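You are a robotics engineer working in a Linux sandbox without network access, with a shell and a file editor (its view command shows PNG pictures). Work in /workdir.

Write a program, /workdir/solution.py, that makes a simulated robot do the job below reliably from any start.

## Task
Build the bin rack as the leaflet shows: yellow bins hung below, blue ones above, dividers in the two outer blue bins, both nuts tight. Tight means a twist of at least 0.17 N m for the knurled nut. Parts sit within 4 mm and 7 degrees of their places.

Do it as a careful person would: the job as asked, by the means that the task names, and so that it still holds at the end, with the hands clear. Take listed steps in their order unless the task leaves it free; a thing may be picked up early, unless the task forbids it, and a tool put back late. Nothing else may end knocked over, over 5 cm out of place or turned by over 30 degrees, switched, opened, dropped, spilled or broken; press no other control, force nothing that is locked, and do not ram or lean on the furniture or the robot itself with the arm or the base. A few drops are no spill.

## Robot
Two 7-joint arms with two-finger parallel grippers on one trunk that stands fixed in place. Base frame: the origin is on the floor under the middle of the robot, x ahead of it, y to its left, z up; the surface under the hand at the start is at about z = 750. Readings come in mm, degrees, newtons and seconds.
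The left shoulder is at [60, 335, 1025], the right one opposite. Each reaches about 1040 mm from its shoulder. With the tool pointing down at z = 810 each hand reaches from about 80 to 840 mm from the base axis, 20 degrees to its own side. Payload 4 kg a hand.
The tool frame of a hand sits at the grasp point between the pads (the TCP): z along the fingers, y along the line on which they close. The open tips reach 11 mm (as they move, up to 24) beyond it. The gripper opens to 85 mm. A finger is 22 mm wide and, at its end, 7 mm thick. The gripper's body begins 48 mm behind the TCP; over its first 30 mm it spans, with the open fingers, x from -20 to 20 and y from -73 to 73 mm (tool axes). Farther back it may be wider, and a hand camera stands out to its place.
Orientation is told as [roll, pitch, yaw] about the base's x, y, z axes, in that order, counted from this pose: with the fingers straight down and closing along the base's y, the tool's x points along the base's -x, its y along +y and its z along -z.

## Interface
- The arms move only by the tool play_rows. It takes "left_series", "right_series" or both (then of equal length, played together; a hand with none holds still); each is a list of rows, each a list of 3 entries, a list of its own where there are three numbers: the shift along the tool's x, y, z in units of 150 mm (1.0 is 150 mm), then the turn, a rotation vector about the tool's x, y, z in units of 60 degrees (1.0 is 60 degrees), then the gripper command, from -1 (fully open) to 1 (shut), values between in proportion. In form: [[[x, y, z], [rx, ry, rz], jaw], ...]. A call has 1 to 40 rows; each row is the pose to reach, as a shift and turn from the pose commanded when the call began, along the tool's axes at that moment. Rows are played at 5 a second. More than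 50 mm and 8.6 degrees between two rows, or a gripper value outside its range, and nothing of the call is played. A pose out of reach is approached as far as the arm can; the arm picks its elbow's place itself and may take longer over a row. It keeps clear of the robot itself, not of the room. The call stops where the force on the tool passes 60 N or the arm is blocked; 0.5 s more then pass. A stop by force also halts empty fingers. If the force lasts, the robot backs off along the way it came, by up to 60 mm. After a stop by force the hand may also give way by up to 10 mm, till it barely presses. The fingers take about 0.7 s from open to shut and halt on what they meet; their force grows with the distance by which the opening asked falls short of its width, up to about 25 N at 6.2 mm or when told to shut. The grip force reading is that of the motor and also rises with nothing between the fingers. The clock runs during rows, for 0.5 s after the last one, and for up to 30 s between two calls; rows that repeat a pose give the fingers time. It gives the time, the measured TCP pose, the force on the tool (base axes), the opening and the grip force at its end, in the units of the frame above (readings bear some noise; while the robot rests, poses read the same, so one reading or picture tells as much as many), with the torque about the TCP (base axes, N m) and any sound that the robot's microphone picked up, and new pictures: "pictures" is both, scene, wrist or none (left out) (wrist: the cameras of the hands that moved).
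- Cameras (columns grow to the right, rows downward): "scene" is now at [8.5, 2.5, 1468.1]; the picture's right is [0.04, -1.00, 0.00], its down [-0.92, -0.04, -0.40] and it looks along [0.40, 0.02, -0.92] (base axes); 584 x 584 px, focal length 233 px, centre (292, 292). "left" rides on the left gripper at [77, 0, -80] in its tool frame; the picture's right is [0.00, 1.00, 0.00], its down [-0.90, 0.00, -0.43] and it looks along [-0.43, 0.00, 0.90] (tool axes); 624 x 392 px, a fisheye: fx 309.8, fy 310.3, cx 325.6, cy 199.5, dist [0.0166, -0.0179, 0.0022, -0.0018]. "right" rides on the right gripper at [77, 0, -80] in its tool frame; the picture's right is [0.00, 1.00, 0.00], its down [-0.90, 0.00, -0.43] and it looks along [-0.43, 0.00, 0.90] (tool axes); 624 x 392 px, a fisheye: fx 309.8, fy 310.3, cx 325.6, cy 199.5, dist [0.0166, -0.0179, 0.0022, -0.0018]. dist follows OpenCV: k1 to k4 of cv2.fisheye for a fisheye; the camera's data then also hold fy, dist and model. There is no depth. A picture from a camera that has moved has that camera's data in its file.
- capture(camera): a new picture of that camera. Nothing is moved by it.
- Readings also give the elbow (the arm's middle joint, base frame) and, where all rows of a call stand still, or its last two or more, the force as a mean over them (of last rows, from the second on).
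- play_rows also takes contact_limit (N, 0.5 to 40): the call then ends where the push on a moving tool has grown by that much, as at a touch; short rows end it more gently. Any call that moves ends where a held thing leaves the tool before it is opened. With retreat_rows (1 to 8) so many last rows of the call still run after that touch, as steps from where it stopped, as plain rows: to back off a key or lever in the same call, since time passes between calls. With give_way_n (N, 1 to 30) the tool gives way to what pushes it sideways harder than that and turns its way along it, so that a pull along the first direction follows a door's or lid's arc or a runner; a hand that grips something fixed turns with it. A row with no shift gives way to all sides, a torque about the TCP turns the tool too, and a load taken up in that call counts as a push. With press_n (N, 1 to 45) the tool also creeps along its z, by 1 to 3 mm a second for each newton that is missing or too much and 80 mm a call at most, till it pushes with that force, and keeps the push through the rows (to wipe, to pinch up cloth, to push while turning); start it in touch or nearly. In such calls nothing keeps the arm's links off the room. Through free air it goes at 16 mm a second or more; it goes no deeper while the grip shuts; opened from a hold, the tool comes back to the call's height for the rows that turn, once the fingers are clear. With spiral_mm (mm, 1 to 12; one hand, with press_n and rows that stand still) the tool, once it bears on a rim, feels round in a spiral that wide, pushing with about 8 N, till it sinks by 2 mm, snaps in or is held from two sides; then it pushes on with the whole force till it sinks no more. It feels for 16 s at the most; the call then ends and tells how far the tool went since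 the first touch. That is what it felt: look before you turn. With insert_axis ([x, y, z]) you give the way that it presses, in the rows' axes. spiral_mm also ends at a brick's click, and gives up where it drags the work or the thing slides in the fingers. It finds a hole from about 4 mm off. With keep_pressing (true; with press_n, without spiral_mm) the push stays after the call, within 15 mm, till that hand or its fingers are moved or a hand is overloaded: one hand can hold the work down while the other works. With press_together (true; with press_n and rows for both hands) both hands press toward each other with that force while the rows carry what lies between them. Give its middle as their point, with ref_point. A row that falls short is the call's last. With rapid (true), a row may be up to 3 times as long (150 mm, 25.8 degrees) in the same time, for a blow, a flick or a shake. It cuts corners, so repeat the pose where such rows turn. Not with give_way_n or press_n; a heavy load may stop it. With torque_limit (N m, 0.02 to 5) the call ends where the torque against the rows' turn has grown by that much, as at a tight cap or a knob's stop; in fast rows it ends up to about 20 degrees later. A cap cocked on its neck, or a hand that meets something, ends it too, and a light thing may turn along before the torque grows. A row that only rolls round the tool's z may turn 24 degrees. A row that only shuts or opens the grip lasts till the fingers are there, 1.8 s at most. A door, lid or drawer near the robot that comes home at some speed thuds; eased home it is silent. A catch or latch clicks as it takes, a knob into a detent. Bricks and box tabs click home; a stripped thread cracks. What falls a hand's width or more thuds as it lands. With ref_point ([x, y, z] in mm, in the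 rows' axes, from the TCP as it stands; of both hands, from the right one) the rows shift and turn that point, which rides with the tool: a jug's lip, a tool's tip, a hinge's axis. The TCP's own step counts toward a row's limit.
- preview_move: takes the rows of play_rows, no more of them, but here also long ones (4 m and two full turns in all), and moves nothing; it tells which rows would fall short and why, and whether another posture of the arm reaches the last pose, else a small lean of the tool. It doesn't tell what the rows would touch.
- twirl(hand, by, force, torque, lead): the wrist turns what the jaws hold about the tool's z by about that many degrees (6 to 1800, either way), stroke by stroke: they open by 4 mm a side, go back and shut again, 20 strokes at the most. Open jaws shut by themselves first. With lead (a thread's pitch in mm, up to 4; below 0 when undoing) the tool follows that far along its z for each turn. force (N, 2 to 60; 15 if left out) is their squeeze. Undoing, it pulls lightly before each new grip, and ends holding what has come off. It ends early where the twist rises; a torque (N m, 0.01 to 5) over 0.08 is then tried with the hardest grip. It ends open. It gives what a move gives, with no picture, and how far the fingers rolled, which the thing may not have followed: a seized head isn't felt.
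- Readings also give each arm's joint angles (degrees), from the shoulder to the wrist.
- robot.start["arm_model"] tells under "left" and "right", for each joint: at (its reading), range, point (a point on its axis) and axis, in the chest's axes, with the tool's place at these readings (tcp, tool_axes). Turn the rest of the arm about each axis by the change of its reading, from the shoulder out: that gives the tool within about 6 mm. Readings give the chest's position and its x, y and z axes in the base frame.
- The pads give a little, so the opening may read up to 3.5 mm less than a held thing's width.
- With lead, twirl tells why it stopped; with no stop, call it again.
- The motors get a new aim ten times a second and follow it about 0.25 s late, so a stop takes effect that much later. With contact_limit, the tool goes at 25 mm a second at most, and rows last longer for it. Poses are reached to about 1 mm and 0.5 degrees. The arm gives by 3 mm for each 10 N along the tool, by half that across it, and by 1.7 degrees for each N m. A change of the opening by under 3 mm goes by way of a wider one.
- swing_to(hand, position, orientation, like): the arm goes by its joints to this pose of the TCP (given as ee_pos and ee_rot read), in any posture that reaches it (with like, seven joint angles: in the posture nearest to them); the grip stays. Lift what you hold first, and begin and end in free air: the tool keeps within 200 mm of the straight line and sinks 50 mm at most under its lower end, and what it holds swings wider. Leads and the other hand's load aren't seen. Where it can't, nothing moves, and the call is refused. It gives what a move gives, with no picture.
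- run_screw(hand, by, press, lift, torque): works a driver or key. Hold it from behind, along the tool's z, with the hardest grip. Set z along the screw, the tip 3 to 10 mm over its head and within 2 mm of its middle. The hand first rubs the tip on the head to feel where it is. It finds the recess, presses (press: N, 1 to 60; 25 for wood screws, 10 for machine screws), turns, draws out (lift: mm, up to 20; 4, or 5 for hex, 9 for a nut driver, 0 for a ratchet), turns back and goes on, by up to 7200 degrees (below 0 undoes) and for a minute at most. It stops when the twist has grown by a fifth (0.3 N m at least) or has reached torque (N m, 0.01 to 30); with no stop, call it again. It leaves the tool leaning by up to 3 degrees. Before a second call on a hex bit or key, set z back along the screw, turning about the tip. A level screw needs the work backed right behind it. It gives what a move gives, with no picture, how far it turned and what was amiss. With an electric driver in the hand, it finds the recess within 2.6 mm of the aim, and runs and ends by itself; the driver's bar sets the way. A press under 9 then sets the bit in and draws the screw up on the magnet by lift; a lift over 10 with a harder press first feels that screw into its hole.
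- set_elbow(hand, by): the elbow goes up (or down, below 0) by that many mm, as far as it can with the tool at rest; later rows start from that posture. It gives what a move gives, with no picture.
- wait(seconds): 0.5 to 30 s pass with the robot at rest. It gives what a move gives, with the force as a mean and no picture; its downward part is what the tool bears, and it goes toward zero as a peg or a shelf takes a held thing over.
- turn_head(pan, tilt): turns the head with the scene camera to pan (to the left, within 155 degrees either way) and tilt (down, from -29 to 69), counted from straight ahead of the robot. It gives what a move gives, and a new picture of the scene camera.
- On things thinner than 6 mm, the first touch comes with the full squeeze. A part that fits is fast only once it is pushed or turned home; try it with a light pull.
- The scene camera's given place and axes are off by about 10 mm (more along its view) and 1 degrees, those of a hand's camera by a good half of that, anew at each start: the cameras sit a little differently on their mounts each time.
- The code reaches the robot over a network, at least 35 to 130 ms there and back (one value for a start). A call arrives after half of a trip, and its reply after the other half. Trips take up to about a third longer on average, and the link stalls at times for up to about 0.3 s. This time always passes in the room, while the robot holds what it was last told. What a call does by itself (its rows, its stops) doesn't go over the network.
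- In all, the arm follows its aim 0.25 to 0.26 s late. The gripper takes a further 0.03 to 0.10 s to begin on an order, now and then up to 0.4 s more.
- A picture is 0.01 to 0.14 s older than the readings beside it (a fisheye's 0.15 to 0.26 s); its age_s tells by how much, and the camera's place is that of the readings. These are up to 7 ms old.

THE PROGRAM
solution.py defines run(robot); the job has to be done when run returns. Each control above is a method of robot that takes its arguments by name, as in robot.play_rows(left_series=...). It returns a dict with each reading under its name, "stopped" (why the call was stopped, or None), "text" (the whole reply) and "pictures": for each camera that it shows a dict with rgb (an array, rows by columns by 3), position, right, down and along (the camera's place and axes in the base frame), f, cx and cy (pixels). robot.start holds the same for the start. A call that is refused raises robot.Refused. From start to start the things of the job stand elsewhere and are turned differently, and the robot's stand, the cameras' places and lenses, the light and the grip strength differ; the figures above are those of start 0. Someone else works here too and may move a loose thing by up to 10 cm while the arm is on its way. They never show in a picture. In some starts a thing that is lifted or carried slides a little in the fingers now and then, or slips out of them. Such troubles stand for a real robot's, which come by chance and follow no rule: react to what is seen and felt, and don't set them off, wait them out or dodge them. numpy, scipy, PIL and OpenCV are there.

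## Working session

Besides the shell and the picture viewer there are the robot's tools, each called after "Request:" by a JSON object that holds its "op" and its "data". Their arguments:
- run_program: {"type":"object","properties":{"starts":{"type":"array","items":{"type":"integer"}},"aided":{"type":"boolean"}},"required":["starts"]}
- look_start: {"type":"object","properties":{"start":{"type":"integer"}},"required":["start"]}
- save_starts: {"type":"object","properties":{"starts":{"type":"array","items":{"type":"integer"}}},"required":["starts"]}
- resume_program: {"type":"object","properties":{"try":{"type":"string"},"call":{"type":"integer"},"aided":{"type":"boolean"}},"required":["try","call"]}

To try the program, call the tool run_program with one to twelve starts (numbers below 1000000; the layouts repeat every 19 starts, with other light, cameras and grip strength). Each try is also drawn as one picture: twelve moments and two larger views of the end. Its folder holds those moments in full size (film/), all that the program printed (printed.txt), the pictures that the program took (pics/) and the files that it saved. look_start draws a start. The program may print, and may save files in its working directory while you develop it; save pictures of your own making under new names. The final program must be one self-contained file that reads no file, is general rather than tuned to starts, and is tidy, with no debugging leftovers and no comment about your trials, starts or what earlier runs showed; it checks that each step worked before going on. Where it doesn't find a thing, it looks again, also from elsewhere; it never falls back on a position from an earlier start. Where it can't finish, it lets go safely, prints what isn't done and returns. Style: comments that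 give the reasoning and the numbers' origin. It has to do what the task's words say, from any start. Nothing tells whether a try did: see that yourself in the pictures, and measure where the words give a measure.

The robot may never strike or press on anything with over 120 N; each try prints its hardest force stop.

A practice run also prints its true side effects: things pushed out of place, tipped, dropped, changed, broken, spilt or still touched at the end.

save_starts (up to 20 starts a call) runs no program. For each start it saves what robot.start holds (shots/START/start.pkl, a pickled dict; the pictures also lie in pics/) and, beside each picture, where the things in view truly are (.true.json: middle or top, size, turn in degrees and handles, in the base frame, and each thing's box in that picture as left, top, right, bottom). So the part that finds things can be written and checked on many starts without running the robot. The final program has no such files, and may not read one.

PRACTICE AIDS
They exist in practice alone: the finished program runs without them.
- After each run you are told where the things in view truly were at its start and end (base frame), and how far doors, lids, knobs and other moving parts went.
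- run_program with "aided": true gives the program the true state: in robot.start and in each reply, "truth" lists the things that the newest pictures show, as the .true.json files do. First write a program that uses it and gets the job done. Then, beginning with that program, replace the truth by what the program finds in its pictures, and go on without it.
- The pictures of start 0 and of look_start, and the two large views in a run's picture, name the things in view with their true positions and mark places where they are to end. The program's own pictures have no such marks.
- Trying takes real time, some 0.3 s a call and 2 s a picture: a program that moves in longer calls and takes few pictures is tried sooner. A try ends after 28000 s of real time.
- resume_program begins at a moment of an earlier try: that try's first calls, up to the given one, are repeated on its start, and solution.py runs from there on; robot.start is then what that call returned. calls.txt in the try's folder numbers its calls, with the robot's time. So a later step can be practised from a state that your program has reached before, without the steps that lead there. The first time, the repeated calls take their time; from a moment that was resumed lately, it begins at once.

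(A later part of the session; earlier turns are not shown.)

```bash
cd /workdir; cat src/p98_job.py src/p85_seat.py
```

```text
# ----------------------------------------------------------------------------
# The job
# ----------------------------------------------------------------------------
PATIENCE = 9  # setbacks in a row after which the job is given up


class Job(Tightener):
    """Decides what to do next; after a setback it backs off, looks again and plans anew."""

    def __init__(self, robot):
        super().__init__(robot)
        self.setback, self.setbacks = None, 0  # the last one, till it is dealt with, and how many in a row

    def holds(self, part):
        return list(itertools.product(self.rig.hands, GRASPS[part.kind]))

    def stations(self, part):
        """Places where a part can stand for a while: a divider in a free blue bin, the others on the table."""
        if part.kind == "divider":
            places = [slot(place) for place in self.steps[4][1:3]]
            return [p for p in places if not any(overlap(Part("divider", p.pose), other) for other in self.world.parts)]
        return (Place(part.kind, part.colour, None, T, 9) for T in itertools.islice(self.world.bare_spots(part), 30))

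    def to_station(self, holds, part, source, goal=None, later=None):
        """An errand to a station from which one hand will get to the goal, in the world as it is later."""
        later, tried = later or self.world, []
        stations = (s for s in self.stations(part) if not goal or later.direct(self.holds(part), part, s.pose, goal))
        for station in stations:
            errand = self.world.direct(holds, part, source, station)
            if errand:
                return errand
            tried.append(station)
        takes = self.world.moves(holds, part, source, None)
        return next(filter(None, (self.world.relay(takes, part, station) for station in tried[:3])), None)

    def roundabout(self, holds, part, source, place):
        """An errand for a part that no single hold brings to its place."""
        takes = self.world.moves(holds, part, source, None)
        # Big parts pass easily from hand to hand; small ones are better stood down on the way.
        ways = [lambda: self.world.relay(takes, part, place), lambda: self.to_station(holds, part, source, place)]
        if not takes:
            return None
        if part.kind not in LONG and lean(part.pose) < 20:
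            ways.reverse()
        return ways[0]() or ways[1]()

    def rescue(self, part):
        """An errand that fetches a part out early if the growing rack would wall it in, or None."""
        own = max(i for i, step in enumerate(self.steps) if step[0].suits(part))
        before = [place for step in self.steps[:own] for place in step if not place.part]
        later, holds = copy.copy(self.world), self.holds(part)
        later.parts = [p for p in self.world.parts if p is part or not any(place.suits(p) for place in before)]
        later.parts += [Part(place.kind, place.pose, place.colour, placed=True) for place in before]
        if before and not later.can_take(holds, part) and self.world.can_take(holds, part):
            return self.to_station(holds, part, part.pose, self.steps[own][0], later)
        return None

    def choose(self):
        """The next errand: the cheapest one of the cheapest way to share the parts among the places."""
        for part in self.world.parts:
            if not part.placed and part.kind not in ("holder", "divider") and (errand := self.rescue(part)):
                return errand
        places = self.open_places()
        parts = [part for part in self.world.parts if places[0].suits(part)]
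        if not parts:
            raise Setback(f"no {places[0]} is in sight")
        errands = [[self.world.direct(self.holds(p), p, p.pose, place) for p in parts] for place in places]
        costs = np.array([[errand.cost if errand else 30.0 for errand in row] for row in errands])
        pairs = sorted(zip(*linear_sum_assignment(costs)), key=lambda pair: costs[pair])
        for i, j in pairs:
            errand = errands[i][j] or self.roundabout(self.holds(parts[j]), parts[j], parts[j].pose, places[i])
            if errand:
                return errand
        raise Setback(f"no hand can bring the {places[0]} to its place")

    def go_on_with(self, hand, retry):
        """An errand for the part in a hand, as it now sits there: to its place once more, or else aside."""
        part, grasp = hand.load, copy.copy(hand.grasp)
        grasp.pose = inverse(hand.grip)
        holds, places = [(hand, grasp)], self.open_places()
        hand.tries += 1
        if retry and hand.tries < 3:
            errands = [errand for place in places if (errand := self.world.direct(holds, part, None, place))]
            errand = min(errands, key=lambda e: e.cost) if errands else self.roundabout(holds, part, None, places[0])
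            if errand:
                return errand
        return self.to_station(holds, part, None)

    def carry_out(self, errand):
        self.note("PLAN", errand)
        if not errand.take.hand.load:
            self.take(errand.part, errand.take)
        self.deliver(errand)
        if errand.place in self.open_places():
            errand.place.book(errand.part)
            self.progress()

    def progress(self):
        self.setbacks, self.rack_sure = 0, False
        self.world.failed.clear()

    def let_go(self, hand):
        """The last resort: lowers the load where it is till something bears it."""
        part = hand.load
        height = apply(part.pose, part.shape.corners)[:, 2].min() - TABLE_Z
        hand.play(line(hand.aim, shifted(hand.aim, -(height + 5) * UP), 4), contact_limit=4)
        self.release(hand)

    def back_off(self):
        """Takes the hands out of whatever they were doing."""
        for hand in self.rig.hands:
            if not hand.load and self.world.room(hand.body.shape, hand.tool) < 15:
                hand.set_opening(max(hand.order, hand.grasp.wide if hand.grasp else 0))
                self.draw_back(hand)
        for hand in self.rig.hands:
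            if hand.load and self.world.room(hand.load.shape, hand.load.pose, [hand.load]) < 8:
                self.lift(hand)

    def forget(self, part):
        for place in itertools.chain(*self.steps):
            if place.part is part:
                place.part = None
        if part in self.world.parts:
            self.world.parts.remove(part)

    def recover(self):
        """Frees the hands, then looks for what has gone astray."""
        foot, astray = self.rack[0], self.setback.part
        if astray and astray not in [foot] + [hand.load for hand in self.rig.hands]:
            self.forget(astray)
        self.back_off()
        for hand in self.rig.hands:
            if hand.load:
                part, errand = hand.load, self.go_on_with(hand, retry=astray is not foot)
                if not errand:
                    self.let_go(hand)
                    raise Setback(f"there is no room to stand the {part} down", part)
                self.carry_out(errand)
                if part.placed:
                    return
                astray = foot
        self.look_again((astray or foot).middle, everywhere=not astray)

    def work(self):
        """Does the next thing."""
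        loose = [place for step in self.steps[-1:] for place in step if place.part and not place.tight]
        if not self.steps:
            self.survey()
        elif self.setback:
            self.recover()
        elif loose:
            self.tighten(loose[0])
            self.progress()
        else:
            self.carry_out(self.choose())
        self.setback = None

    def undone(self):
        if not self.steps:
            return ["the whole rack"]
        places = [place for step in self.steps for place in step]
        return ([f"placing a {place}" for place in places if not place.part]
                + ["tightening a nut" for place in self.steps[-1] if not place.tight])

    def build(self):
        while self.undone() and self.setbacks < PATIENCE:
            self.note("STEP")
            try:
                self.work()
            except Setback as setback:
                print(f"Setback: {setback}.")
                self.setback, self.setbacks = setback, self.setbacks + 1
                self.note("SETBACK", setback)

    def finish(self):
        """Lets go, looks the rack over and parks the hands; gives what is not done."""
        faults = []
        try:
            self.back_off()
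            for hand in self.rig.hands:
                if hand.load:
                    self.let_go(hand)
            if not self.undone():
                middle = self.rack[0].middle
                search = Search(self.circle(middle), middle[:2], (230, 230))
                if search.views and self.find_rack(search):
                    faults = [f"a {place} is off its place" for step in self.steps for place in step
                              if self.faulty(place, search)]
            for hand in self.rig.hands:
                self.park(hand)
        except Setback as setback:
            print(f"Setback: {setback}.")
        return self.undone() + faults


def run(robot):
    job = Job(robot)
    job.build()
    undone = job.finish()
    print("Not done: " + "; ".join(undone) + "." if undone else "The rack is built and both nuts are tight.")


# ----------------------------------------------------------------------------
# Feeling a held part down into its seat
# ----------------------------------------------------------------------------
LONG = ("rail", "sign")


def search_path(round_):
    """Sideways offsets about a mm apart: a spiral, or for a slot first to and fro across it."""
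    turns = np.linspace(0, 3.5, 300)
    path = 1.3 * turns[:, None] * np.c_[np.cos(2 * np.pi * turns), np.sin(2 * np.pi * turns)]
    if not round_:
        across = np.interp(np.linspace(0, 4, 200), range(5), [0, 2, -3, 4, 0])
        path = np.vstack([np.c_[0 * across, across], path[70:] * [0.8, 1]])
    run = np.r_[0, np.cumsum(np.linalg.norm(np.diff(path, axis=0), axis=1))]
    return path[np.searchsorted(run, np.arange(1.0, run[-1], 1.0))]


class Seating:
    """The clearances are finer than the arm's steps, so the part goes down in short legs.

    After each the steady load is read (a call's own contact stop also trips on harmless clicks).
    Heights count from the seat; the shift is x, y and yaw in the seat's frame.
    """

    def __init__(self, hand, seat, observe, note):
        self.hand, self.seat, self.observe, self.note = hand, seat, observe, note
        self.kind = hand.load.kind
        self.shift, self.idle = np.zeros(3), np.zeros(6)

    @property
    def height(self):
        return (self.hand.aim @ self.hand.grip)[2, 3] - self.seat[2, 3]

    def move(self, height, step, **options):
        x, y, yaw = self.shift
        goal = self.seat @ pose([x, y, height], turn(z=yaw)) @ inverse(self.hand.grip)
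        stop = self.hand.play(line(self.hand.aim, goal, step), rest=3, **options)
        if stop and "as was asked" not in stop:
            raise Setback(stop)
        self.note("leg", height, self.shift, stop, np.round(self.load()[:3], 1), self.load()[3:], np.round(self.bearing(), 1))

    def weigh(self):
        """Notes the load in free air, which all later readings are counted from."""
        readings = []
        for _ in range(3):  # one reading of the torque scatters by 0.025 N m
            self.hand.rig.call("wait", seconds=0.5)
            readings.append(self.hand.wrench)
        self.idle = np.mean(readings, axis=0)

    def load(self):
        """Force (N) and torque (N m) on the part, about its origin, in the seat's axes."""
        force, moment = (self.hand.wrench - self.idle).reshape(2, 3)
        moment = moment + np.cross(self.hand.tool[:3, 3] - self.hand.load.pose[:3, 3], force) / 1000
        return np.r_[force @ self.seat[:3, :3], moment @ self.seat[:3, :3]]

    def bearing(self):
        """How hard each end is held up, as a share of the least push that counts.

        A long part turns between the pads at 0.17 N m, so one end never bears much over 1 N.
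        """
        load = self.load()
        if self.kind in LONG:
            return (load[2] / 2 + np.array([1, -1]) * load[4] * 500 / POST_X) / 0.7
        return np.full(2, load[2] / 2.2)

    def give_way(self):
        """Follows a sideways push; hand and grip together yield about 0.3 mm a newton."""
        load = self.load()
        step = np.r_[0.3 * load[:2] * (np.abs(load[:2]) > 1.2), 0.0]
        if self.kind in LONG and abs(load[5]) > 0.06:
            step[2] = 2.5 * load[5]
        self.shift += np.clip(step, [-1, -1, -0.4], [1, 1, 0.4])
        return step.any()

    def search(self, end):
        """Slides the end that is held up about, still pressing, till it sinks."""
        centre, height = self.shift.copy(), self.height
        for x, y in search_path(self.kind in ROUND):
            if self.kind in LONG:  # turn about the other end, which may be on its post already
                self.shift = centre + [x, y / 2, (2 * end - 1) * np.degrees(y / 2 / POST_X)]
            else:
                self.shift = centre + [x, y, 0]
            self.move(height, 0.6)
            if self.bearing()[end] < 0.7:
                return
            if np.linalg.norm(self.load()[:2]) > 7:  # held from the side: in, but wedged
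                self.give_way()
                return
        raise Setback(f"the {self.hand.load} does not go in")

    def feel(self, bottom):
        """Down to a height, past whatever the part catches on."""
        for _ in range(60):
            if self.bearing().max() > 1:
                if self.give_way():
                    self.move(self.height, 0.6)
                if self.bearing().max() > 1:
                    self.search(int(np.argmax(self.bearing())))
                    self.observe()
            if self.height < bottom + 0.5:
                return
            self.give_way()
            self.move(max(self.height - 1.5, bottom), 0.8)
        raise Setback(f"the {self.hand.load} keeps catching")

    def slide(self, bottom):
        """Down along the posts or slots, where only friction and wedging can hold it up."""
        for _ in range(30):
            if self.height < bottom + 0.5:
                return
            if self.load()[2] > 5 or (self.kind in LONG and abs(self.load()[4]) > 0.1):
                self.give_way()
                self.move(self.height + 2, 1)
                self.observe()
            self.give_way()
            self.move(max(self.height - 15, bottom), 4, contact_limit=10)
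        raise Setback(f"the {self.hand.load} is wedged")

    def land(self):
        """The last few mm, till the seat bears the part."""
        while self.load()[2] < 2.5:
            if self.height < -7:
                raise Setback(f"nothing bears the {self.hand.load}")
            self.give_way()
            self.move(self.height - 1.2, 0.8)
```

```bash
cd /workdir; cat src/p8_plan.py
```

```text
# ----------------------------------------------------------------------------
# Planning: grasps, room and routes
# ----------------------------------------------------------------------------
ARMS_APART = 170.0  # the links are up to 110 mm thick, and the robot picks its elbows' places itself
LITTER = 45.0  # the height of pens, pegs and parts that someone may have moved
STANDOFF = 70.0  # from this far back, the camera has the grasped spot in the middle of its picture


def separation(shape, T, other, other_T, far=30.0):
    """The gap between two shapes, up to far: wherever convex solids meet, an edge of one is in the other."""
    relative = inverse(T) @ other_T
    least = far
    for a, b, move in ((shape, other, relative), (other, shape, inverse(relative))):
        middle = apply(move, b.middle)
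        if np.linalg.norm(middle - np.clip(middle, a.low, a.high)) > b.radius + far:
            return far
        points = apply(move, b.points)
        points = points[((points > a.low - far) & (points < a.high + far)).all(1)]
        if len(points):
            least = min(least, a.distance(points).min())
    return least


class Grasp:
    """A way to hold a part: the tool's pose in the part's frame, and the openings that go with it."""

    def __init__(self, contact, closing, approach, width, depth, play, cost):
        axes = np.c_[np.cross(closing, approach), closing, approach]
        self.pose = pose(np.add(contact, approach * (depth - tip_depth(width))), axes)
        self.width, self.cost = width, cost
        self.wide, self.loose = round(min(width + 2 * play, 85)), round(width + 5)


def pinches(contact, closing, approach, width, depths, leans=(0, 15, 30), cost=0.0, plays=(9, 4)):
    """Grasps of one spot: leaning about the closing line, with the tips so deep beyond the spot."""
    return [Grasp(contact, flip * closing, turn(*(angle * closing)) @ approach, width, depth, play,
                  cost + 0.03 * abs(angle) + 0.5 * i + 0.7 * j)
            for angle in sorted({s * a for a in leans for s in (-1, 1)}) for flip in (-1, 1)
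            for i, depth in enumerate(depths) for j, play in enumerate(plays)]


def all_grasps():
    """Each kind's grasps; those that cost 3 or more serve to pick up what has fallen over."""
    grasps = {kind: [] for kind in ("bin", "rail", "sign", "sleeve", "nut", "divider")}
    grasps["bin"] += pinches((0, 35.9, 32), Y, -Z, 9.6, (18, 9))  # hook and back wall together
    grasps["bin"] += pinches((0, 8, 33), X, -Z, 53.8, (22, 14, 6, 2), cost=0.3)
    grasps["bin"] += pinches((0, 0, 10), X, Z, 53.8, (12,), cost=3)
    grasps["bin"] += pinches((0, -22, 16), X, Y, 53.8, (10,), cost=3)
    grasps["bin"] += pinches((0, 20, 16), X, -Y, 53.8, (10,), cost=3)
    for s in (-1, 1):
        grasps["bin"] += pinches((s * 25.6, 17.5, 32), X, -Z, BIN_WALL, (20, 8), (0,), 1.0, (5,))
        grasps["bin"] += pinches((s * 25.6, -23, 29), X, -Z, BIN_WALL, (16, 8), (0, 15, 30), 1.5, (5,))
        grasps["bin"] += pinches((s * 16, 24, 19.7), Z, -s * X, 39.4, (8,), (0, 20), 3)
        for x in (-34, 34):
            grasps["rail"] += pinches((x, 0, 17.8), Z, s * Y, 35.6, (6, 4), (0,), 3)
        for x in (-119.5, 119.5):
            grasps["sign"] += pinches((x, 0, 13.25), Z, s * Y, 7.9, (5, 3), (0,), 3, (6,))
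        grasps["divider"] += pinches((0, 0, 14), X, s * Y, 46.4, (0.9,), (0,), 3)
    # On a side wall the pads have to miss the ribs and the lip, even when they are a little off.
    grasps["bin"] = [grasp for grasp in grasps["bin"] if all(
        separation(gripper_shape(round(grasp.width) + 2), grasp.pose @ pose(off * X), SHAPES["bin"], np.eye(4)) > 0
        for off in (-1.5, 1.5))]
    for x in (0, -25, 25, -50, 50):
        grasps["rail"] += pinches((x, 0, 26), Y, -Z, 3.2, (19, 11, 6), cost=abs(x) / 30)
        grasps["sign"] += pinches((x, 0, 40), Y, -Z, 3.4, (19, 13, 7), cost=abs(x) / 30)
    grasps["sleeve"] += pinches((0, 0, 24), Y, -Z, 19.6, (15, 8, 3), (0, 30, 40, 50), plays=(12, 5))
    grasps["sleeve"] += pinches((0, 0, 24), Y, -Z, 19.6, (8, 3), (8, 17), 1, (5,))
    grasps["sleeve"] += pinches((0, 0, 20), Y, -Z, 19.6, (2,), (50, 90), 3)
    grasps["nut"] += pinches((0, 0, 15), Y, -Z, 24, (11, 5), (0,), plays=(12, 5))
    grasps["nut"] += pinches((0, 0, 15), Y, -Z, 24, (7, 3.5), (15, 25), 0.5, (12, 5))
    grasps["nut"] += pinches((0, 0, 4), Y, Z, 15.8, (3,), (0, 15), 3)
    grasps["nut"] += pinches((0, 0, -2), Y, X, 15.8, (6,), (0,), 3)
    grasps["divider"] += pinches((0, 0, 37), Y, -Z, 2.8, (18, 9), plays=(7,))
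    grasps["divider"] += pinches((0, 0, 43), X, -Z, 21.8, (2,), (0, 20), 2, (6,))
    return grasps


GRASPS = all_grasps()
SYMMETRIES = {"bin": [np.eye(4)],
              "nut": [pose(rotation=turn(z=a)) for a in range(0, 360, 15)],
              "sleeve": [pose([0, 0, z], turn(x=over) @ turn(z=a))
                         for z, over in ((0, 0), (35.7, 180)) for a in range(0, 360, 15)],
              **{kind: [np.eye(4), pose(rotation=turn(z=180))] for kind in ("rail", "sign", "divider")}}


def can_share(part, first, second, symmetry):
    """Whether a second hand can come to a part that the first one holds, and the first can then leave."""
    giver, taker = first.pose, symmetry @ second.pose
    opened = gripper_shape(second.wide)
    return (all(separation(gripper_shape(first.loose), backed(giver, d), opened, backed(taker, e)) > 2.5
                for d, e in ((0, 0), (0, 15), (0, 35), (15, 0), (35, 0)))
            and all(separation(opened, backed(taker, d), part.shape, np.eye(4)) > 0.3 for d in (0, 15)))


# at, to: the part's poses, among its symmetric ones, where the hand takes it and where it puts it
Move = collections.namedtuple("Move", "cost hand grasp at to")
# take and put are the same move, or else the part changes hands at one of the meetings
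Errand = collections.namedtuple("Errand", "cost part take put place meetings symmetry", defaults=((), None))
# Where two hands may meet: before the chest, at a lean of up to 90 degrees.
MEETINGS = np.array([pose(spot, turn(z=azimuth) @ turn(y=dip) @ turn(z=roll) @ DOWN)
                     for spot in itertools.product((420, 520), (-90, 0, 90), (890, 950, 1020))
                     for azimuth in range(0, 360, 30) for dip in range(15, 91, 15) for roll in range(0, 360, 15)])


class World:
    """What is known to be where."""

    def __init__(self):
        self.parts, self.clutter = [], np.zeros((0, 3))
        self.grid = self.bare = None  # a map of the free table
        self.failed = []  # holds that went wrong lately; others are tried first

    def room(self, shape, T, ignore=()):
        """The gap between a shape and the nearest thing, up to 30 mm."""
        least = min([30.0] + [separation(shape, T, p.shape, p.pose) for p in self.parts if p not in ignore])
        points = apply(inverse(T), self.clutter)
        points = points[((points > shape.low - 40) & (points < shape.high + 40)).all(1)]
        # The clutter's points lie loosely on its surface, so it gets 10 mm more.
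        return min(least, shape.distance(points).min() - 10) if len(points) else least

    def hand_cost(self, part, T, grasp, taking):
        """What speaks against the hand's way in (taking) or out at a part at T; inf if it is barred."""
        tool = T @ grasp.pose
        gripper = gripper_shape(grasp.wide if taking else grasp.loose)
        ground = apply(T, part.shape.corners)[:, 2].min() if taking else TABLE_Z
        tips = apply(tool, gripper_shape(round(grasp.width)).corners)[:, 2]
        if tips.min() < min(ground, GROUNDS[1]) + 0.4:
            return np.inf
        ways = [(gripper, backed(tool, d)) for d in (0, 15, 35, STANDOFF)]
        if taking and min(separation(shape, at, part.shape, T) for shape, at in ways[:2]) < 0.3:
            return np.inf
        ways += [(gripper_shape(round(grasp.width)), shifted(tool, h * UP)) for h in (20, 50, 90)]
        # A hung bin is located by its rail, so the fingers may come close to that.
        guides = [p for p in self.parts if p.kind == "rail" and p.placed and part.kind == "bin" and not taking]
        least = 30.0
        for shape, at in ways:
            least = min(least, self.room(shape, at, [part] + guides))
            if min([least] + [separation(shape, at, p.shape, p.pose) for p in guides]) < 1.2:
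                return np.inf
        return 0.4 * max(0.0, 7 - least) + 0.04 * max(0.0, 20 - least)

    def stances(self, hand, part, T, grasp, rise):
        """A part at T looks the same turned by its symmetries: those poses with their cost in reach."""
        poses = np.array([T @ S for S in SYMMETRIES[part.kind]])
        tools = poses @ grasp.pose
        steep = tools[:, 2, 2] < -0.55
        if not steep.any():
            return []
        poses, tools = poses[steep], tools[steep]
        margin = np.min([reach_margin(hand.name, T)
                         for T in (tools, shifted(tools, rise * UP), backed(tools, STANDOFF))], axis=0)
        costs = 0.12 * np.maximum(0, 25 - margin) + 0.3 * np.maximum(0, 14 - margin)
        return sorted([(c, P) for c, P, m in zip(costs, poses, margin) if m > 7], key=lambda pair: pair[0])

    def best_stance(self, stances, part, grasp, taking):
        best = (np.inf, None)
        for cost, T in stances:
            if cost >= best[0]:
                break
            best = min(best, (cost + self.hand_cost(part, T, grasp, taking), T), key=lambda pair: pair[0])
        return best

    def can_take(self, holds, part):
        return any(self.best_stance(self.stances(hand, part, part.pose, grasp, 45), part, grasp, True)[0] < np.inf
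                   for hand, grasp in holds)

    def moves(self, holds, part, source, place):
        """Ways to take a part at source and put it in a place with one of the holds (hand, grasp), best first.

        Either end may be None.  With both given, the search stops once the best way is known.
        """
        options, free = [], [(0.0, None)]
        for hand, grasp in holds:
            take = free if source is None else self.stances(hand, part, source, grasp, 45)
            put = take and (self.stances(hand, part, place.pose, grasp, place.rise) if place else free)
            if put:
                cost = grasp.cost + self.failed.count((hand, grasp))
                options.append((cost + take[0][0] + put[0][0], cost, hand, grasp, take, put))
        moves = []
        for least, cost, hand, grasp, take, put in sorted(options, key=lambda option: option[0]):
            if source is not None and place and moves and least >= moves[0].cost:
                break
            take_cost, at = take[0] if take is free else self.best_stance(take, part, grasp, True)
            if take_cost < np.inf:
                put_cost, to = put[0] if put is free else self.best_stance(put, part, grasp, False)
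                if put_cost < np.inf:
                    moves.append(Move(cost + take_cost + put_cost, hand, grasp, at, to))
                    moves.sort(key=lambda move: move.cost)
        return moves

    def direct(self, holds, part, source, place):
        moves = self.moves(holds, part, source, place)
        return Errand(moves[0].cost, part, moves[0], moves[0], place) if moves else None

    def relay(self, takes, part, place):
        """An errand on which one hand passes the part to the other in the air, or None."""
        hands = {take.hand.rig.other(take.hand) for take in takes}
        puts = self.moves(itertools.product(hands, GRASPS[part.kind]), part, None, place)
        pairs = [(take, put) for take in takes for put in puts if take.hand is not put.hand]
        for take, put in sorted(pairs, key=lambda pair: pair[0].cost + pair[1].cost):
            for S in SYMMETRIES[part.kind][::3 if part.kind in ROUND else 1]:
                if can_share(part, take.grasp, put.grasp, S):
                    meetings = self.meetings(part, take, put, S)
                    if meetings:
                        return Errand(take.cost + put.cost + 3, part, take, put, place, meetings, S)
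        return None

    def meetings(self, part, take, put, symmetry):
        """Poses of the giving tool, best first, at which both arms have the part well within reach."""
        poses = MEETINGS @ inverse(take.grasp.pose)
        takers = poses @ symmetry @ put.grasp.pose
        margin = np.min([reach_margin(hand.name, backed(tools, d))
                         for hand, tools in ((take.hand, MEETINGS), (put.hand, takers)) for d in (0, STANDOFF)], axis=0)
        # Low, so that a fall is short, and with both hands from above.
        costs = -np.minimum(margin, 30) + 0.05 * poses[:, 2, 3] + 15 * np.maximum(MEETINGS[:, 2, 2], takers[:, 2, 2])
        found, gripper = [], gripper_shape(60)
        for i in np.argsort(np.where(margin > 14, costs, np.inf))[:min(300, (margin > 14).sum())]:
            bodies = [(part.shape, poses[i])] + [(gripper, backed(T[i], d)) for T in (MEETINGS, takers) for d in (0, STANDOFF)]
            if (arms_apart(take.hand.name, MEETINGS[i:i + 1], put.hand.name, takers[i])[0] > 130
                    and all(apply(T, shape.corners)[:, 2].min() > TABLE_Z + 60 and self.room(shape, T, [part]) > 28
                            for shape, T in bodies)):
                found.append(MEETINGS[i])
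                if len(found) == 5:
                    break
        return found

    def bare_spots(self, part):
        """Upright poses on free table, those first that both hands reach best."""
        nearest = min(p.middle[0] for p in self.parts)  # the floor beyond the table's edge looks bare too
        spots = np.array([(x, y, TABLE_Z) for x in np.arange(nearest, 700, 12) for y in range(-560, 561, 12)])
        under = part.shape.points[::4] - part.shape.middle
        ranked = []
        for yaw in [0] if part.kind in ROUND else range(0, 360 // len(SYMMETRIES[part.kind]), 30):
            R = turn(z=yaw)
            free = self.bare[self.grid.cells(spots[:, None] + under @ R.T)].min(1) > 0.7
            ranked += [pose(spot - R @ part.shape.middle * [1, 1, 0], R) for spot in spots[free]]
        chosen = []
        for T in sorted(ranked, key=lambda T: np.linalg.norm(apply(T, part.shape.middle)[:2] - [450, 0])):
            if all(gap(T, other)[0] > 50 or gap(T, other)[1] > 70 for other in chosen):
                if self.room(part.shape, T, [part]) > 14:
                    chosen.append(T)
                    yield T

    def routes(self, hand, goal):
        """Ways for a hand and its load to goal, each as three strings of poses: up, across and down.

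        The way across is as low as things allow, so that what slips out does not fall far.
        """
        start, load, other = hand.aim, [hand.load] if hand.load else [], hand.rig.other(hand).body
        bodies = [(gripper_shape(round(max(hand.opening, hand.order)), filled=True), np.eye(4))]
        bodies += [(part.shape, hand.grip) for part in load]

        def room(tool):
            placed = [(shape, tool @ T) for shape, T in bodies]
            return min(min(self.room(shape, T, load), separation(shape, T, other.shape, other.pose),
                           apply(T, shape.corners)[:, 2].min() - TABLE_Z - LITTER) for shape, T in placed)

        def upright(a, b):
            return blend(a, b, np.linspace(0, 1, 2 + int(gap(a, b)[0] / 12)))

        straight = sweep(hand.name, start, goal, 40)
        run = np.cumsum([0] + [distance + angle for distance, angle in map(gap, straight, straight[1:])])
        # Only near its ends, where the hand is slow, may a way come closer to things; a load may slide down.
        first, last = (min(room(T) - 1, 8) for T in (start, goal))
        needs = np.minimum(np.minimum(first + 0.3 * run, last + 0.3 * (run[-1] - run)), 26 if load else 18)
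        margin = min(4, reach_margin(hand.name, start[None])[0] - 1)
        apart = min(ARMS_APART - 20, hand.apart(start[None])[0] - 5)
        inward = unit((shoulder(hand.name) - straight[20, :3, 3]) * [1, 1, 0])
        for bow in (0, 60, -60, 130):
            across = [shifted(T, bow * np.sin(np.pi * s) * inward) for T, s in zip(straight, np.linspace(0, 1, 41))]
            lifts = [next((h for h in range(0, 300, 12) if room(shifted(T, h * UP)) >= need), 300)
                     for T, need in zip(across, needs)]
            lifts = np.max(lifts - (run[:, None] - run) ** 2 / 80, axis=1)  # rounded off over each obstacle
            across = np.array([shifted(T, h * UP) for T, h in zip(across, lifts)])
            legs = upright(start, across[0]), across, upright(across[-1], goal)
            poses = np.concatenate(legs)
            if (reach_margin(hand.name, poses).min() > margin and hand.apart(poses).min() > apart
                    and all(room(T) >= need for leg, wanted in zip(legs, (first, 0.6 * needs - 4, last))
                            for T, need in zip(leg, np.broadcast_to(wanted, len(leg))))):
                yield legs

    def lookouts(self, hand, holds, distance):
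        """Poses from which the hand's camera sees the other hand's load from the side, best first.

        holds: the poses that the other hand will take meanwhile; the first is the one to look at.
        """
        other, angles = hand.rig.other(hand), list(itertools.product(range(0, 360, 15), (22, 32, 45)))
        part, spot = other.load, holds[0][:3, 3]
        axes = [tool_axes(yaw, dip - 65) for yaw, dip in angles]  # the camera looks 25 degrees off the tool's z
        tools = np.array([pose(spot - R @ (distance * MOUNT[:3, 2] + MOUNT[:3, 3]), R) for R in axes])
        looks, margin = tools[:, :3, :3] @ MOUNT[:3, 2], reach_margin(hand.name, tools)
        # The holding camera cannot tell what moves in the plane between the pads: look across that.
        costs = (4 * (1 - np.abs(looks @ other.tool[:3, 1])) + 0.08 * np.maximum(0, 30 - margin)
                 + 0.001 * np.linalg.norm(tools[:, :3, 3] - hand.aim[:3, 3], axis=1))
        possible = np.all([margin > 10] + [hand.apart(tools, T) > ARMS_APART for T in holds], 0)
        gripper, holder, found = gripper_shape(10), other.body, []
        points = apply(holds[0] @ other.grip, part.shape.points[::3])
        for cost, T in sorted(zip(costs[possible], tools[possible]), key=lambda pair: pair[0]):
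            if (apply(T, gripper.corners)[:, 2].min() > TABLE_Z + 50 and self.room(gripper, T, [part]) > 22
                    and all(separation(gripper, T, holder.shape, hold) > 22
                            and separation(gripper, T, part.shape, hold @ other.grip) > 22 for hold in holds)):
                eyes = apply(T, MOUNT[:3, 3]) + 0 * points
                hidden = np.any([p.shape.crosses(apply(inverse(p.pose), points), apply(inverse(p.pose), eyes))
                                 for p in self.parts + [holder] if p is not part], axis=0)
                found.append((cost + 3 * hidden.mean(), T))
                if len(found) == 12:
                    break
        return sorted(found, key=lambda pair: pair[0])
```

```bash
cd /workdir; cat src/p7_find.py src/p6_fit.py
```

```text
# ----------------------------------------------------------------------------
# Finding the parts
# ----------------------------------------------------------------------------
# How each part can lie: turns from upright, the usual way first.
RESTS = {"foot": [turn()],
         "bin": [turn(), turn(y=90), turn(y=-90), turn(y=180), turn(x=-78)],
         "rail": [turn(), turn(x=90)],
         "sign": [turn(), turn(x=102)],
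         "sleeve": [turn(), turn(x=90)],
         "nut": [turn(), turn(x=180), turn(x=90)],
         "divider": [turn(), turn(x=90)],
         "full holder": [turn()]}
# A true find has at least this share of its edges borne out; chance fits stay below it.
LEAST_SCORE = {"foot": 0.4, "bin": 0.4, "rail": 0.5, "sign": 0.45, "sleeve": 0.45, "nut": 0.45,
               "divider": 0.45, "full holder": 0.3}
ROUND = ("sleeve", "nut")
GROUNDS = (TABLE_Z, TABLE_Z + 8)  # the table and the boards on it


def colour_share(view, colour):
    """A picture of how surely each pixel has that colour (0 to 1)."""
    if colour not in view.colours:
        r, g, b = cv2.split(view.image)
        top = np.maximum(np.maximum(r, g), b) + 10
        # The brighter quarter of a picture is mostly the table, which serves as white.
        light = top / np.percentile(top[clear_pixels(view) > 0][::7], 75)
        chroma = 1 - (np.minimum(np.minimum(r, g), b) + 10) / top
        # Each ramp runs from what the wood and the table reach under a colour cast to what the part shows.
        glare = np.where(g > 225, 2.0, 1.0)  # overexposed, yellow turns pale
        measure, none, full = {"yellow": (glare * (np.minimum(r, g) - b) / top, 0.28, 0.42),
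                               "blue": ((b - np.maximum(r, g)) / top, 0.2, 0.4),
                               "red": ((r - np.maximum(g, b) - np.abs(g - b)) / top, 0.25, 0.42),
                               "black": (np.maximum(light, chroma), 0.55, 0.35),
                               "dark": (np.maximum(light, 1.7 * chroma), 0.95, 0.7),
                               "grey": (chroma, 0.5, 0.3),
                               "pale": (np.maximum(chroma, 1.15 - light), 0.7, 0.5)}[colour]
        view.colours[colour] = np.clip((measure - none) / (full - none), 0, 1).astype(np.float32)
    return view.colours[colour]


def colour_agreement(part, views, blockers):
    """How much of the part's body shows its colour."""
    points, shares = apply(part.pose, part.shape.core), [np.zeros(1)]
    for view in views:
        seen = in_sight(view, points, [b for b in blockers if b is not part])
        if seen.any():
            shares.append(view.sample(view.project(points[seen])[None], colour_share(view, part.colour))[0])
    return np.concatenate(shares).mean()


def resting(kind, R, x, y, ground):
    return pose([x, y, ground - (SHAPES[kind].corners @ R.T)[:, 2].min()], R)


def overlap(a, b, depth=1.5):
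    """Whether two parts reach into each other; a divider may stand in a slot."""
    if a.kind == "divider" and b.kind in ("holder", "bin"):
        return False
    if np.linalg.norm(a.middle - b.middle) > a.shape.radius + b.shape.radius:
        return False
    inside = b.shape.distance(apply(inverse(b.pose) @ a.pose, a.shape.core)) < -depth
    return inside.any() or np.linalg.norm(a.middle - b.middle) < 0.8 * min(a.shape.radius, b.shape.radius, 20)


class Search:
    """Several views laid over each other on level planes: what lies in a plane comes out sharp."""

    def __init__(self, views, centre, half_size):
        self.views = views
        self.fine = Grid(centre, half_size, 1.5)
        self.grid = Grid(np.add(centre, 0.75), half_size, 3.0)
        self.maps = {}

    def _blend(self, z, picture_of):
        total, weights = 0, 1e-3
        for view in self.views:
            pixels, valid = self.fine.pixels(view, z)
            if valid.any():
                # Near and steep views are sharper, and less of the plane is hidden from them.
                way = view.eye - self.fine.points(z, 4)
                weight = ((way[..., 2] * 350 / (way * way).sum(-1)).clip(0, 1.3) ** 4).astype(np.float32)
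                weight = cv2.resize(weight, self.fine.size) * cv2.erode(valid.astype(np.float32), None)
                total, weights = total + picture_of(view, pixels) * weight, weights + weight
        return total / (weights + 0.03) + np.zeros(self.fine.size[::-1], np.float32)

    def _coarse(self, image, blur):
        image = cv2.GaussianBlur(image, (0, 0), blur)
        scale = np.array([[2, 0, 0.5], [0, 2, 0.5]], float)
        return cv2.warpAffine(image, scale, self.grid.size, flags=cv2.INTER_LINEAR | cv2.WARP_INVERSE_MAP)

    def edges(self, z):
        """Edge directions as doubled angles, so that both sides of an edge count alike."""
        def directions(view, pixels):
            flat = view.sample(pixels)
            dx, dy = cv2.Sobel(flat, -1, 1, 0), cv2.Sobel(flat, -1, 0, 1)
            add = np.ones((1, 3), np.float32)
            doubled = cv2.transform(dx * dx - dy * dy, add) + 2j * cv2.transform(dx * dy, add)
            return doubled / (np.abs(doubled) + (0.3 * cv2.transform(flat, add) + 30) ** 2)

        key = 4 * round(z / 4)
        if key not in self.maps:
            field = self._blend(key, directions).astype(np.complex64)
            self.maps[key] = self._coarse(field.real.copy(), 1.2) + 1j * self._coarse(field.imag.copy(), 1.2)
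        return self.maps[key]

    def colour(self, colour, z):
        key = (colour, 8 * round(z / 8))
        if key not in self.maps:
            self.maps[key] = self._coarse(self._blend(key[1], lambda v, p: v.sample(p, colour_share(v, colour))), 1.0)
        return self.maps[key]

    def bareness(self):
        """How plain the table looks within 9 mm of each place (0 to 1); what no view shows counts as taken."""
        def plain(view, pixels):
            light = np.log(cv2.GaussianBlur(view.sample(pixels), (0, 0), 1.0) + 25)
            slope = cv2.magnitude(cv2.Sobel(light, -1, 1, 0), cv2.Sobel(light, -1, 0, 1)).max(2)
            return 1 / (1 + (slope / 0.35) ** 2)

        return ndimage.minimum_filter(self._coarse(self._blend(TABLE_Z + 4, plain), 1.5), 7)

    def _correlate(self, image, offsets, weights):
        """For every place, the weighted sum of the image at these offsets from it."""
        cells, which = np.unique(np.round(offsets / self.grid.pitch).astype(int), axis=0, return_inverse=True)
        summed = np.zeros(len(cells), image.dtype)
        np.add.at(summed, which.ravel(), weights)
        reach = np.abs(cells).max()
        rows, columns = image.shape
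        total = np.zeros(image.shape, np.float32)
        for layer, factors in ((image.real, summed.real), (image.imag, summed.imag))[:1 + np.iscomplexobj(image)]:
            layer = np.pad(layer, reach)
            for (i, j), factor in zip(cells + reach, factors):
                cv2.scaleAdd(layer[j:j + rows, i:i + columns], float(factor), total, total)
        return total

    def candidates(self, kind, colour, R, count):
        """The likeliest poses of a part lying that way, by its level edges and its colour."""
        shape = SHAPES[kind]
        T = resting(kind, R, 0, 0, 0)
        T[:2, 3] -= apply(T, shape.middle)[:2]
        weights = np.zeros(len(shape.points))
        for eye in ((0, 0, 2000), (400, 0, 900), (-400, 0, 900), (0, 400, 900), (0, -400, 900)):
            index, outline = shape.visible(apply(inverse(T), eye))
            weights[index] += np.where(outline, 1.0, 0.4) * shape.lengths[index]
        points, tangents = apply(T, shape.points), shape.tangents @ R.T
        weights *= (np.abs(tangents[:, 2]) < 0.3) & (points[:, 2] < 60)
        # Edges across a long part are few, yet they alone fix its place along its length.
        across = np.abs(tangents[:, 1]) > 0.7
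        weights[across] *= np.sqrt(weights[~across].sum() / weights[across].sum())
        weights = -weights / weights.sum() * (tangents[:, 0] + 1j * tangents[:, 1]) ** 2
        levels = 6 * np.round(points[:, 2] / 6)
        layers = [(weights != 0) & (levels == z) for z in np.unique(levels[weights != 0])]
        core = apply(T, shape.core)
        upright_round = kind in ROUND and abs(R[2, 2]) > 0.5
        span = 360 if kind in ("foot", "bin") or abs(R[2, 2]) < 0.5 else 180
        best = np.full(self.grid.size[::-1], -1.0, np.float32)
        choice = np.zeros(best.shape + (2,), np.float32)
        for yaw in [0] if upright_round else np.arange(0, span, min(15, np.degrees(5 / shape.radius))):
            Z = turn(z=yaw)
            tint = self._correlate(self.colour(colour, TABLE_Z + 4 + np.median(core[:, 2])), (core @ Z.T)[:, :2],
                                   np.full(len(core), 1 / len(core)))
            for ground in GROUNDS:
                score = tint * sum(self._correlate(self.edges(ground + points[m, 2].mean()), (points[m] @ Z.T)[:, :2],
                                                   weights[m] * np.exp(2j * np.radians(yaw))) for m in layers)
                choice[score > best] = yaw, ground
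                best = np.maximum(best, score)
        peaks = np.argwhere((best == ndimage.maximum_filter(best, 5)) & (best > 0.02))
        peaks = sorted(map(tuple, peaks), key=lambda p: -best[p])[:count]
        return [(best[p], pose([*self.grid.place(p[1], p[0]), choice[p][1]], turn(z=choice[p][0])) @ T) for p in peaks]

    def nearest_views(self, part):
        """The closest views, all of one hand: the two arms' readings differ by a mm or two."""
        views = [v for v in self.views if in_sight(v, part.middle[None], [])[0]] or self.views
        views.sort(key=lambda v: np.linalg.norm(v.eye - part.middle))
        return [v for v in views if v.hand is views[0].hand][:6]

    def judge(self, kind, colour, T, known):
        """Fits a part there, also turned end for end or over, and keeps the better way."""
        middle = SHAPES[kind].middle
        twins = {"bin": [turn(z=180)], "foot": [turn(z=180)], "nut": [turn(x=180)]}.get(kind, [])
        ways = [Part(kind, T @ pose(middle - R @ middle, R), colour) for R in [turn()] + twins]
        for part in ways:
            views = self.nearest_views(part)
            tilt = {"bin": 5.0, "foot": 0.1}.get(kind, 1.0)  # a bin may rest on a board's edge
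            part.score = fit(part, views, known, (4, 4, 3, tilt, tilt, 3), (2.5, 2, 1.5, 1.2, 1, 0.8))
            part.score *= colour_agreement(part, views, known)
        if kind == "foot":  # the plate is the same either way round: only the posts tell
            return max(ways, key=lambda foot: self.post_support(foot, known))
        return max(ways, key=lambda part: part.score)

    def post_support(self, foot, known):
        shares = [np.zeros(1)]
        for view in self.views:
            sight = Sight.of_part(view, foot, known)
            high = sight.points[:, 2] > COLLAR_TOP - 1
            if high.any():
                sight.equations(foot.pose, 1.5)
                shares.append(sight.support[high])
        return np.concatenate(shares).mean()

    def find(self, kind, colour, count, known):
        """Up to count parts of a kind that are none of the known ones, the surest first."""
        judged, found = [], []
        for number, R in enumerate(RESTS[kind]):
            fresh = [T for _, T in self.candidates(kind, colour or COLOURS[kind], R, 40)
                     if not any(overlap(Part(kind, T), other) for other in known)]
            judged += [self.judge(kind, colour, T, known) for T in fresh[:count + (6 if "holder" in kind else 2)]]
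            found = []
            for part in sorted(judged, key=lambda p: -p.score):
                if part.score > LEAST_SCORE[kind] and not any(overlap(part, other) for other in known + found):
                    found.append(part)
            # Other ways of lying are tried only while a find is missing or doubtful.
            if len(found) >= count and found[count - 1].score > LEAST_SCORE[kind] + 0.06:
                break
        return found[:count]

    def clutter(self, pairs, parts):
        """Points of things that stand in the room and are no parts of the kit."""
        points, apart, sine = crossings(pairs)
        points = points[(np.abs(apart) < 2) & (sine > 0.2) & (points[:, 2] > TABLE_Z + 30) & (points[:, 2] < 1080)]
        for part in parts:
            points = points[part.shape.distance(apply(inverse(part.pose), points)) > 25]
        # A false match stands alone; a printed thing gives a crowd of points.
        distinct = np.unique(np.round(points / 6), axis=0) * 6
        crowd = (np.linalg.norm(distinct[:, None] - distinct, axis=2) < 35).sum(1)
        found = [distinct[crowd >= 5]]
        # Big plain bins give no matches, but all views agree on their colour.  They also agree on
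        # the air in front of one, so only what is borne from below, or juts out sideways, counts.
        for colour in ("yellow", "blue"):
            solid = np.ones(self.grid.size[::-1], np.uint8)
            for z in TABLE_Z + np.arange(2, 140, 16):
                solid = cv2.dilate(solid, np.ones((7, 1))) & ndimage.binary_fill_holes(self.colour(colour, z) > 0.6)
                solid[self.grid.cells(np.vstack([apply(part.pose, part.shape.points) for part in parts]))] = 0
                solid = cv2.morphologyEx(solid, cv2.MORPH_OPEN, np.ones((27, 27)))
                core = cv2.erode(solid, None)
                found.append(self.grid.points(z)[core > cv2.erode(core, None)][::3])
        return np.vstack(found)


KIT = (("foot", None, 1), ("bin", "yellow", 4), ("bin", "blue", 4), ("nut", None, 2), ("sleeve", None, 2),
       ("sign", None, 1), ("rail", None, 2), ("full holder", None, 1))


def pieces(part):
    if part.kind != "full holder":
        return [part]
    return [Part("holder", part.pose)] + [Part("divider", part.pose @ pose([0, y, 0])) for y in HOLDER_SLOTS]


# ----------------------------------------------------------------------------
# Fitting models to the edges in pictures
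# ----------------------------------------------------------------------------
FULL_CONTRAST = 0.15  # an edge this strong counts fully


class Grid:
    """A level patch of the room as a picture: columns along x, rows along y."""

    def __init__(self, centre, half_size, pitch):
        self.pitch = pitch
        self.origin = np.asarray(centre, float) - half_size
        self.size = tuple(8 * int(np.ceil(2 * half / pitch / 8)) for half in half_size)

    def place(self, column, row):
        return self.origin + self.pitch * np.array([column, row], float)

    def cells(self, points):
        """The rows and columns of points, kept within the patch."""
        cells = np.clip(np.round((points[..., :2] - self.origin) / self.pitch), 0, np.array(self.size) - 1).astype(int)
        return cells[..., 1], cells[..., 0]

    def points(self, z, every=1):
        x, y = (self.pitch * (np.arange(0, n, every) + (every - 1) / 2) + o for n, o in zip(self.size, self.origin))
        return np.stack(np.broadcast_arrays(x[None], y[:, None], float(z)), -1)

    def pixels(self, view, z):
        """Where the patch, at height z, lies in a view, and where the view shows it."""
        pixels = cv2.resize(view.project(self.points(z, 4)).astype(np.float32), self.size)
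        return pixels, view.sample(pixels, clear_pixels(view)) > 0.99


def clear_pixels(view):
    """The part of a picture that shows the room rather than the fingers or the lens's rim."""
    if view.clear is None:
        height, width = view.rgb.shape[:2]
        view.clear = view.shows(np.dstack(np.meshgrid(np.arange(width), np.arange(height)))).astype(np.float32)
        for solid in gripper_shape(round(view.opening), False).solids:
            corners = solid.corners.copy()
            corners[:, 2] = np.maximum(corners[:, 2], -62)  # farther back they are out of the picture
            outline = cv2.convexHull(view.project(apply(view.tool, corners)).astype(np.int32))
            cv2.fillConvexPoly(view.clear, outline, 0)
            cv2.polylines(view.clear, [outline], True, 0, 9)
    return view.clear


def in_sight(view, points, blockers):
    """Which points the view shows, past the fingers and the other parts."""
    seen = view.shows(view.project(points))
    fingers = gripper_shape(round(view.opening), False)
    for shape, T, grow in [(fingers, view.tool, 0.8)] + [(p.shape, p.pose, 0.3) for p in blockers + view.bodies]:
        if not seen.any():
            break
        back = inverse(T)
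        starts, eye = apply(back, points[seen]), apply(back, view.eye)
        way = eye - starts
        share = np.clip(((shape.middle - starts) * way).sum(1) / (way * way).sum(1), 0, 1)
        near = np.linalg.norm(starts + share[:, None] * way - shape.middle, axis=1) < shape.radius + 1
        if near.any():
            starts = starts[near] + 1.5 * unit(way[near])
            seen[np.flatnonzero(seen)[near]] = ~shape.crosses(starts, eye + 0 * starts, grow)
    return seen


class Sight:
    """The edge samples of one shape that one view shows, and how well the picture bears them out."""

    def __init__(self, view, shape, index, outline):
        self.view = view
        self.points, self.tangents = shape.points[index], shape.tangents[index]
        # Inner edges are often faint or doubled, so the outline counts more.
        self.weights = np.where(outline, 1.0, 0.4) * np.minimum(1, shape.lengths[index] / 2.5)

    @classmethod
    def of_part(cls, view, part, blockers):
        index, outline = part.shape.visible(apply(inverse(part.pose), view.eye))
        seen = in_sight(view, apply(part.pose, part.shape.points[index]), [b for b in blockers if b is not part])
        return cls(view, part.shape, index[seen], outline[seen])

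    @classmethod
    def of_pads(cls, view):
        """The ends of the finger pads, where they stand out against the room."""
        pads = pad_shape(round(view.opening, 1))
        index, outline = pads.visible(apply(inverse(view.tool), view.eye))
        points = pads.points[index]
        free = (outline & (points[:, 2] > tip_depth(view.opening) - 24)
                & (np.abs(points[:, 1]) < view.opening / 2 + 6))
        return cls(view, pads, index[free], outline[free])

    def equations(self, T, blur):
        """Points, their pull (pixels per mm of shift), the misfits and their weights.

        blur, in pixels, is how far off an edge may be and still be taken for the model's.
        """
        view, points = self.view, apply(T, self.points)
        pixels, across, offsets, contrast = view.edges_near(points, self.tangents @ T[:3, :3].T,
                                                            np.ceil(max(3, 2.2 * blur)))
        belief = np.minimum(contrast / FULL_CONTRAST, 1) * np.exp(-offsets ** 2 / (2 * blur ** 2))
        total = belief.sum(1)
        self.support = belief.max(1)
        pull = np.stack([((view.project(points + 0.01 * e) - pixels) * across).sum(1) / 0.01 for e in np.eye(3)], 1)
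        return points, pull, (belief * offsets).sum(1) / (total + 1e-9), self.weights * total / (total + 0.1)


def twist_columns(points, pull, centre):
    return np.c_[pull, np.radians(np.cross(points - centre, pull))]


def fit(part, views, blockers, spread, blurs=(3, 2, 1.4, 1, 0.7, 0.7), frame=None, riders=()):
    """Moves the part onto the edges in the views and gives the share of its edges that they bear out.

    spread: how far its pose may be off (mm and degrees), along and about the axes of frame,
    or else the base's axes through its middle.  The riders move with it and their edges count too.
    """
    frame = pose(part.middle) if frame is None else frame
    group = {member: member.pose for member in (part, *riders)}
    basis = np.kron(np.eye(2), frame[:3, :3]) * np.asarray(spread, float)
    moved, sights, part.seen = np.zeros(6), [], 0.0
    for step, blur in enumerate(blurs):
        if step % 3 == 0:
            sights = [(member, Sight.of_part(view, member, blockers)) for member in group for view in views]
            sights = [(member, sight) for member, sight in sights if len(sight.points) > 4]
            if not sights:
                return 0.0
        H, g = np.zeros((6, 6)), np.zeros(6)
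        for member, sight in sights:
            points, pull, misfit, weight = sight.equations(member.pose, blur)
            J = twist_columns(points, pull, frame[:3, 3] + basis[:3] @ moved) @ basis
            H += J.T @ (J * weight[:, None])
            g += J.T @ (weight * misfit)
        # Neighbouring samples share their errors, hence a noise of 1.5 pixels; the soft
        # matching holds a step back, hence the 1.3.
        moved += 1.3 * np.linalg.solve(H / 1.5 ** 2 + np.eye(6), g / 1.5 ** 2 - moved)
        for member, first in group.items():
            member.pose = nudged(first, basis @ moved, frame[:3, 3])
    part.seen = sum(sight.weights.sum() for _, sight in sights)
    return sum(sight.weights @ sight.support for _, sight in sights) / part.seen


def find_mount(views):
    """A first guess of the camera's place on the tool, from where the pads show."""
    sights = [Sight.of_pads(view) for view in views]
    best = np.zeros(3)
    for pitch, count in ((2.0, 7), (0.7, 3)):  # the camera may be some 12 mm off its given place
        shifts = best + pitch * np.array(list(itertools.product(range(-count, count + 1), repeat=3)))
        score = 0
        for sight in sights:
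            view = sight.view
            light = np.log(cv2.GaussianBlur(view.image.mean(2), (0, 0), 1.3 * pitch) + 15)
            slope = np.dstack([cv2.Sobel(light, -1, 1, 0), cv2.Sobel(light, -1, 0, 1)]) * pitch
            points = apply(view.tool, sight.points[::2])
            along = unit(view.project(points + sight.tangents[::2] @ view.tool[:3, :3].T) - view.project(points))
            found = view.sample(view.project(points - (shifts @ view.tool[:3, :3].T)[:, None]), slope)
            score = score + np.minimum(np.abs(found[..., 0] * along[:, 1] - found[..., 1] * along[:, 0]), 2).mean(1)
        best = shifts[np.argmax(score)]
    return shifted(MOUNT, best)


def matched_rays(views):
    """Pairs of rays, in camera axes, to the same spots in two views: (view, view, rays, rays)."""
    sift, found = cv2.SIFT_create(1500, contrastThreshold=0.02), []
    for view in views:
        # Laid flat on the table, a spot looks much the same from anywhere.
        grid = Grid(view.on_plane([view.centre[0], 130.0], TABLE_Z)[:2], (420, 420), 1.3)
        pixels, valid = grid.pixels(view, TABLE_Z + 25)
        grey = view.sample(pixels).mean(2)
        grey = np.clip(128 * (grey / max(np.median(grey[valid]), 1)) ** 0.7, 0, 255).astype(np.uint8)
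        spots, codes = sift.detectAndCompute(grey, cv2.erode(valid.astype(np.uint8), np.ones((9, 9))))
        if len(spots) > 10:
            spots = view.sample(np.array([[s.pt for s in spots]]), pixels)[0]
            found.append((view, view.camera_rays(spots), codes))
    pairs = []
    for (a, rays_a, codes_a), (b, rays_b, codes_b) in itertools.combinations(found, 2):
        good = [(m.queryIdx, m.trainIdx) for m, n in cv2.BFMatcher().knnMatch(codes_a, codes_b, 2)
                if m.distance < 0.75 * n.distance]
        if good and np.linalg.norm(a.eye - b.eye) > 60:
            i, j = np.array(good).T
            pairs.append((a, b, rays_a[i], rays_b[j]))
    return pairs


def crossings(pairs):
    """Where the matched rays pass each other, how far apart, and the sine of their angle."""
    columns = []
    for a, b, rays_a, rays_b in pairs:
        u, v, base = rays_a @ a.camera[:3, :3].T, rays_b @ b.camera[:3, :3].T, b.eye - a.eye
        normal = np.cross(u, v)
        sine = np.maximum(np.linalg.norm(normal, axis=1), 1e-3)
        depth = (np.cross(base, v) * normal).sum(1) / sine ** 2
        columns.append((a.eye + u * depth[:, None], normal @ base / sine, sine))
    return (np.concatenate(c) for c in zip(*columns))


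def level_mount(mount, views, pairs):
    """Turns the camera about the pads, which it already sees aright, till matched rays meet."""
    def turned(angles):
        trial = nudged(mount, np.r_[0, 0, 0, angles], np.array([0.0, 0.0, 15.0]))
        for view in views:
            view.set_mount(trial)
        return trial

    turned(np.zeros(3))
    points, apart, sine = crossings(pairs)
    likely = (np.abs(apart) < 15) & (sine > 0.15) & (np.abs(points[:, 2] - TABLE_Z - 100) < 130)

    def misfit(angles):
        turned(angles)
        return np.r_[list(crossings(pairs))[1][likely], angles]

    return turned(least_squares(misfit, np.zeros(3), loss="cauchy", f_scale=1.5, diff_step=1e-3).x)


def calibrate(mount, views, parts, blurs=(3, 2.5, 2, 1.5, 1.2, 1, 0.8, 0.7, 0.7)):
    """The camera's pose on the tool at which the pads and the parts agree best in all views."""
    size = 6 + 6 * len(parts)
    # A step's cost: the mount and the parts may move, but by a few mm and degrees at a time.
    damping = np.diag(np.tile([0.3, 0.3, 0.3, 1.0, 1.0, 1.0], len(parts) + 1))
    for step, blur in enumerate(blurs):
        for view in views:
            view.set_mount(mount)
        if step % 3 == 0:
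            sights = [(None, Sight.of_pads(view)) for view in views]
            sights += [(i, Sight.of_part(view, part, parts)) for view in views for i, part in enumerate(parts)
                       if np.linalg.norm(part.middle - view.eye) < 480]
        H, g = damping.copy(), np.zeros(size)
        for i, sight in sights:
            if len(sight.points) < 5:
                continue
            view = sight.view
            points, pull, misfit, weight = sight.equations(view.tool if i is None else parts[i].pose, blur)
            J, columns = -twist_columns(points, pull, view.eye) @ np.kron(np.eye(2), view.camera[:3, :3]), np.arange(6)
            if i is not None:
                J, columns = np.c_[J, twist_columns(points, pull, parts[i].middle)], np.r_[0:6, 6 * i + 6:6 * i + 12]
            H[np.ix_(columns, columns)] += J.T @ (J * weight[:, None])
            g[columns] += J.T @ (weight * misfit)
        steps = 1.3 * np.linalg.solve(H, g).reshape(-1, 6)
        mount = mount @ pose(steps[0, :3], turn(*steps[0, 3:]))
        for part, change in zip(parts, steps[1:]):
            part.pose = nudged(part.pose, change, part.middle)
    for view in views:
        view.set_mount(mount)
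    return mount
```

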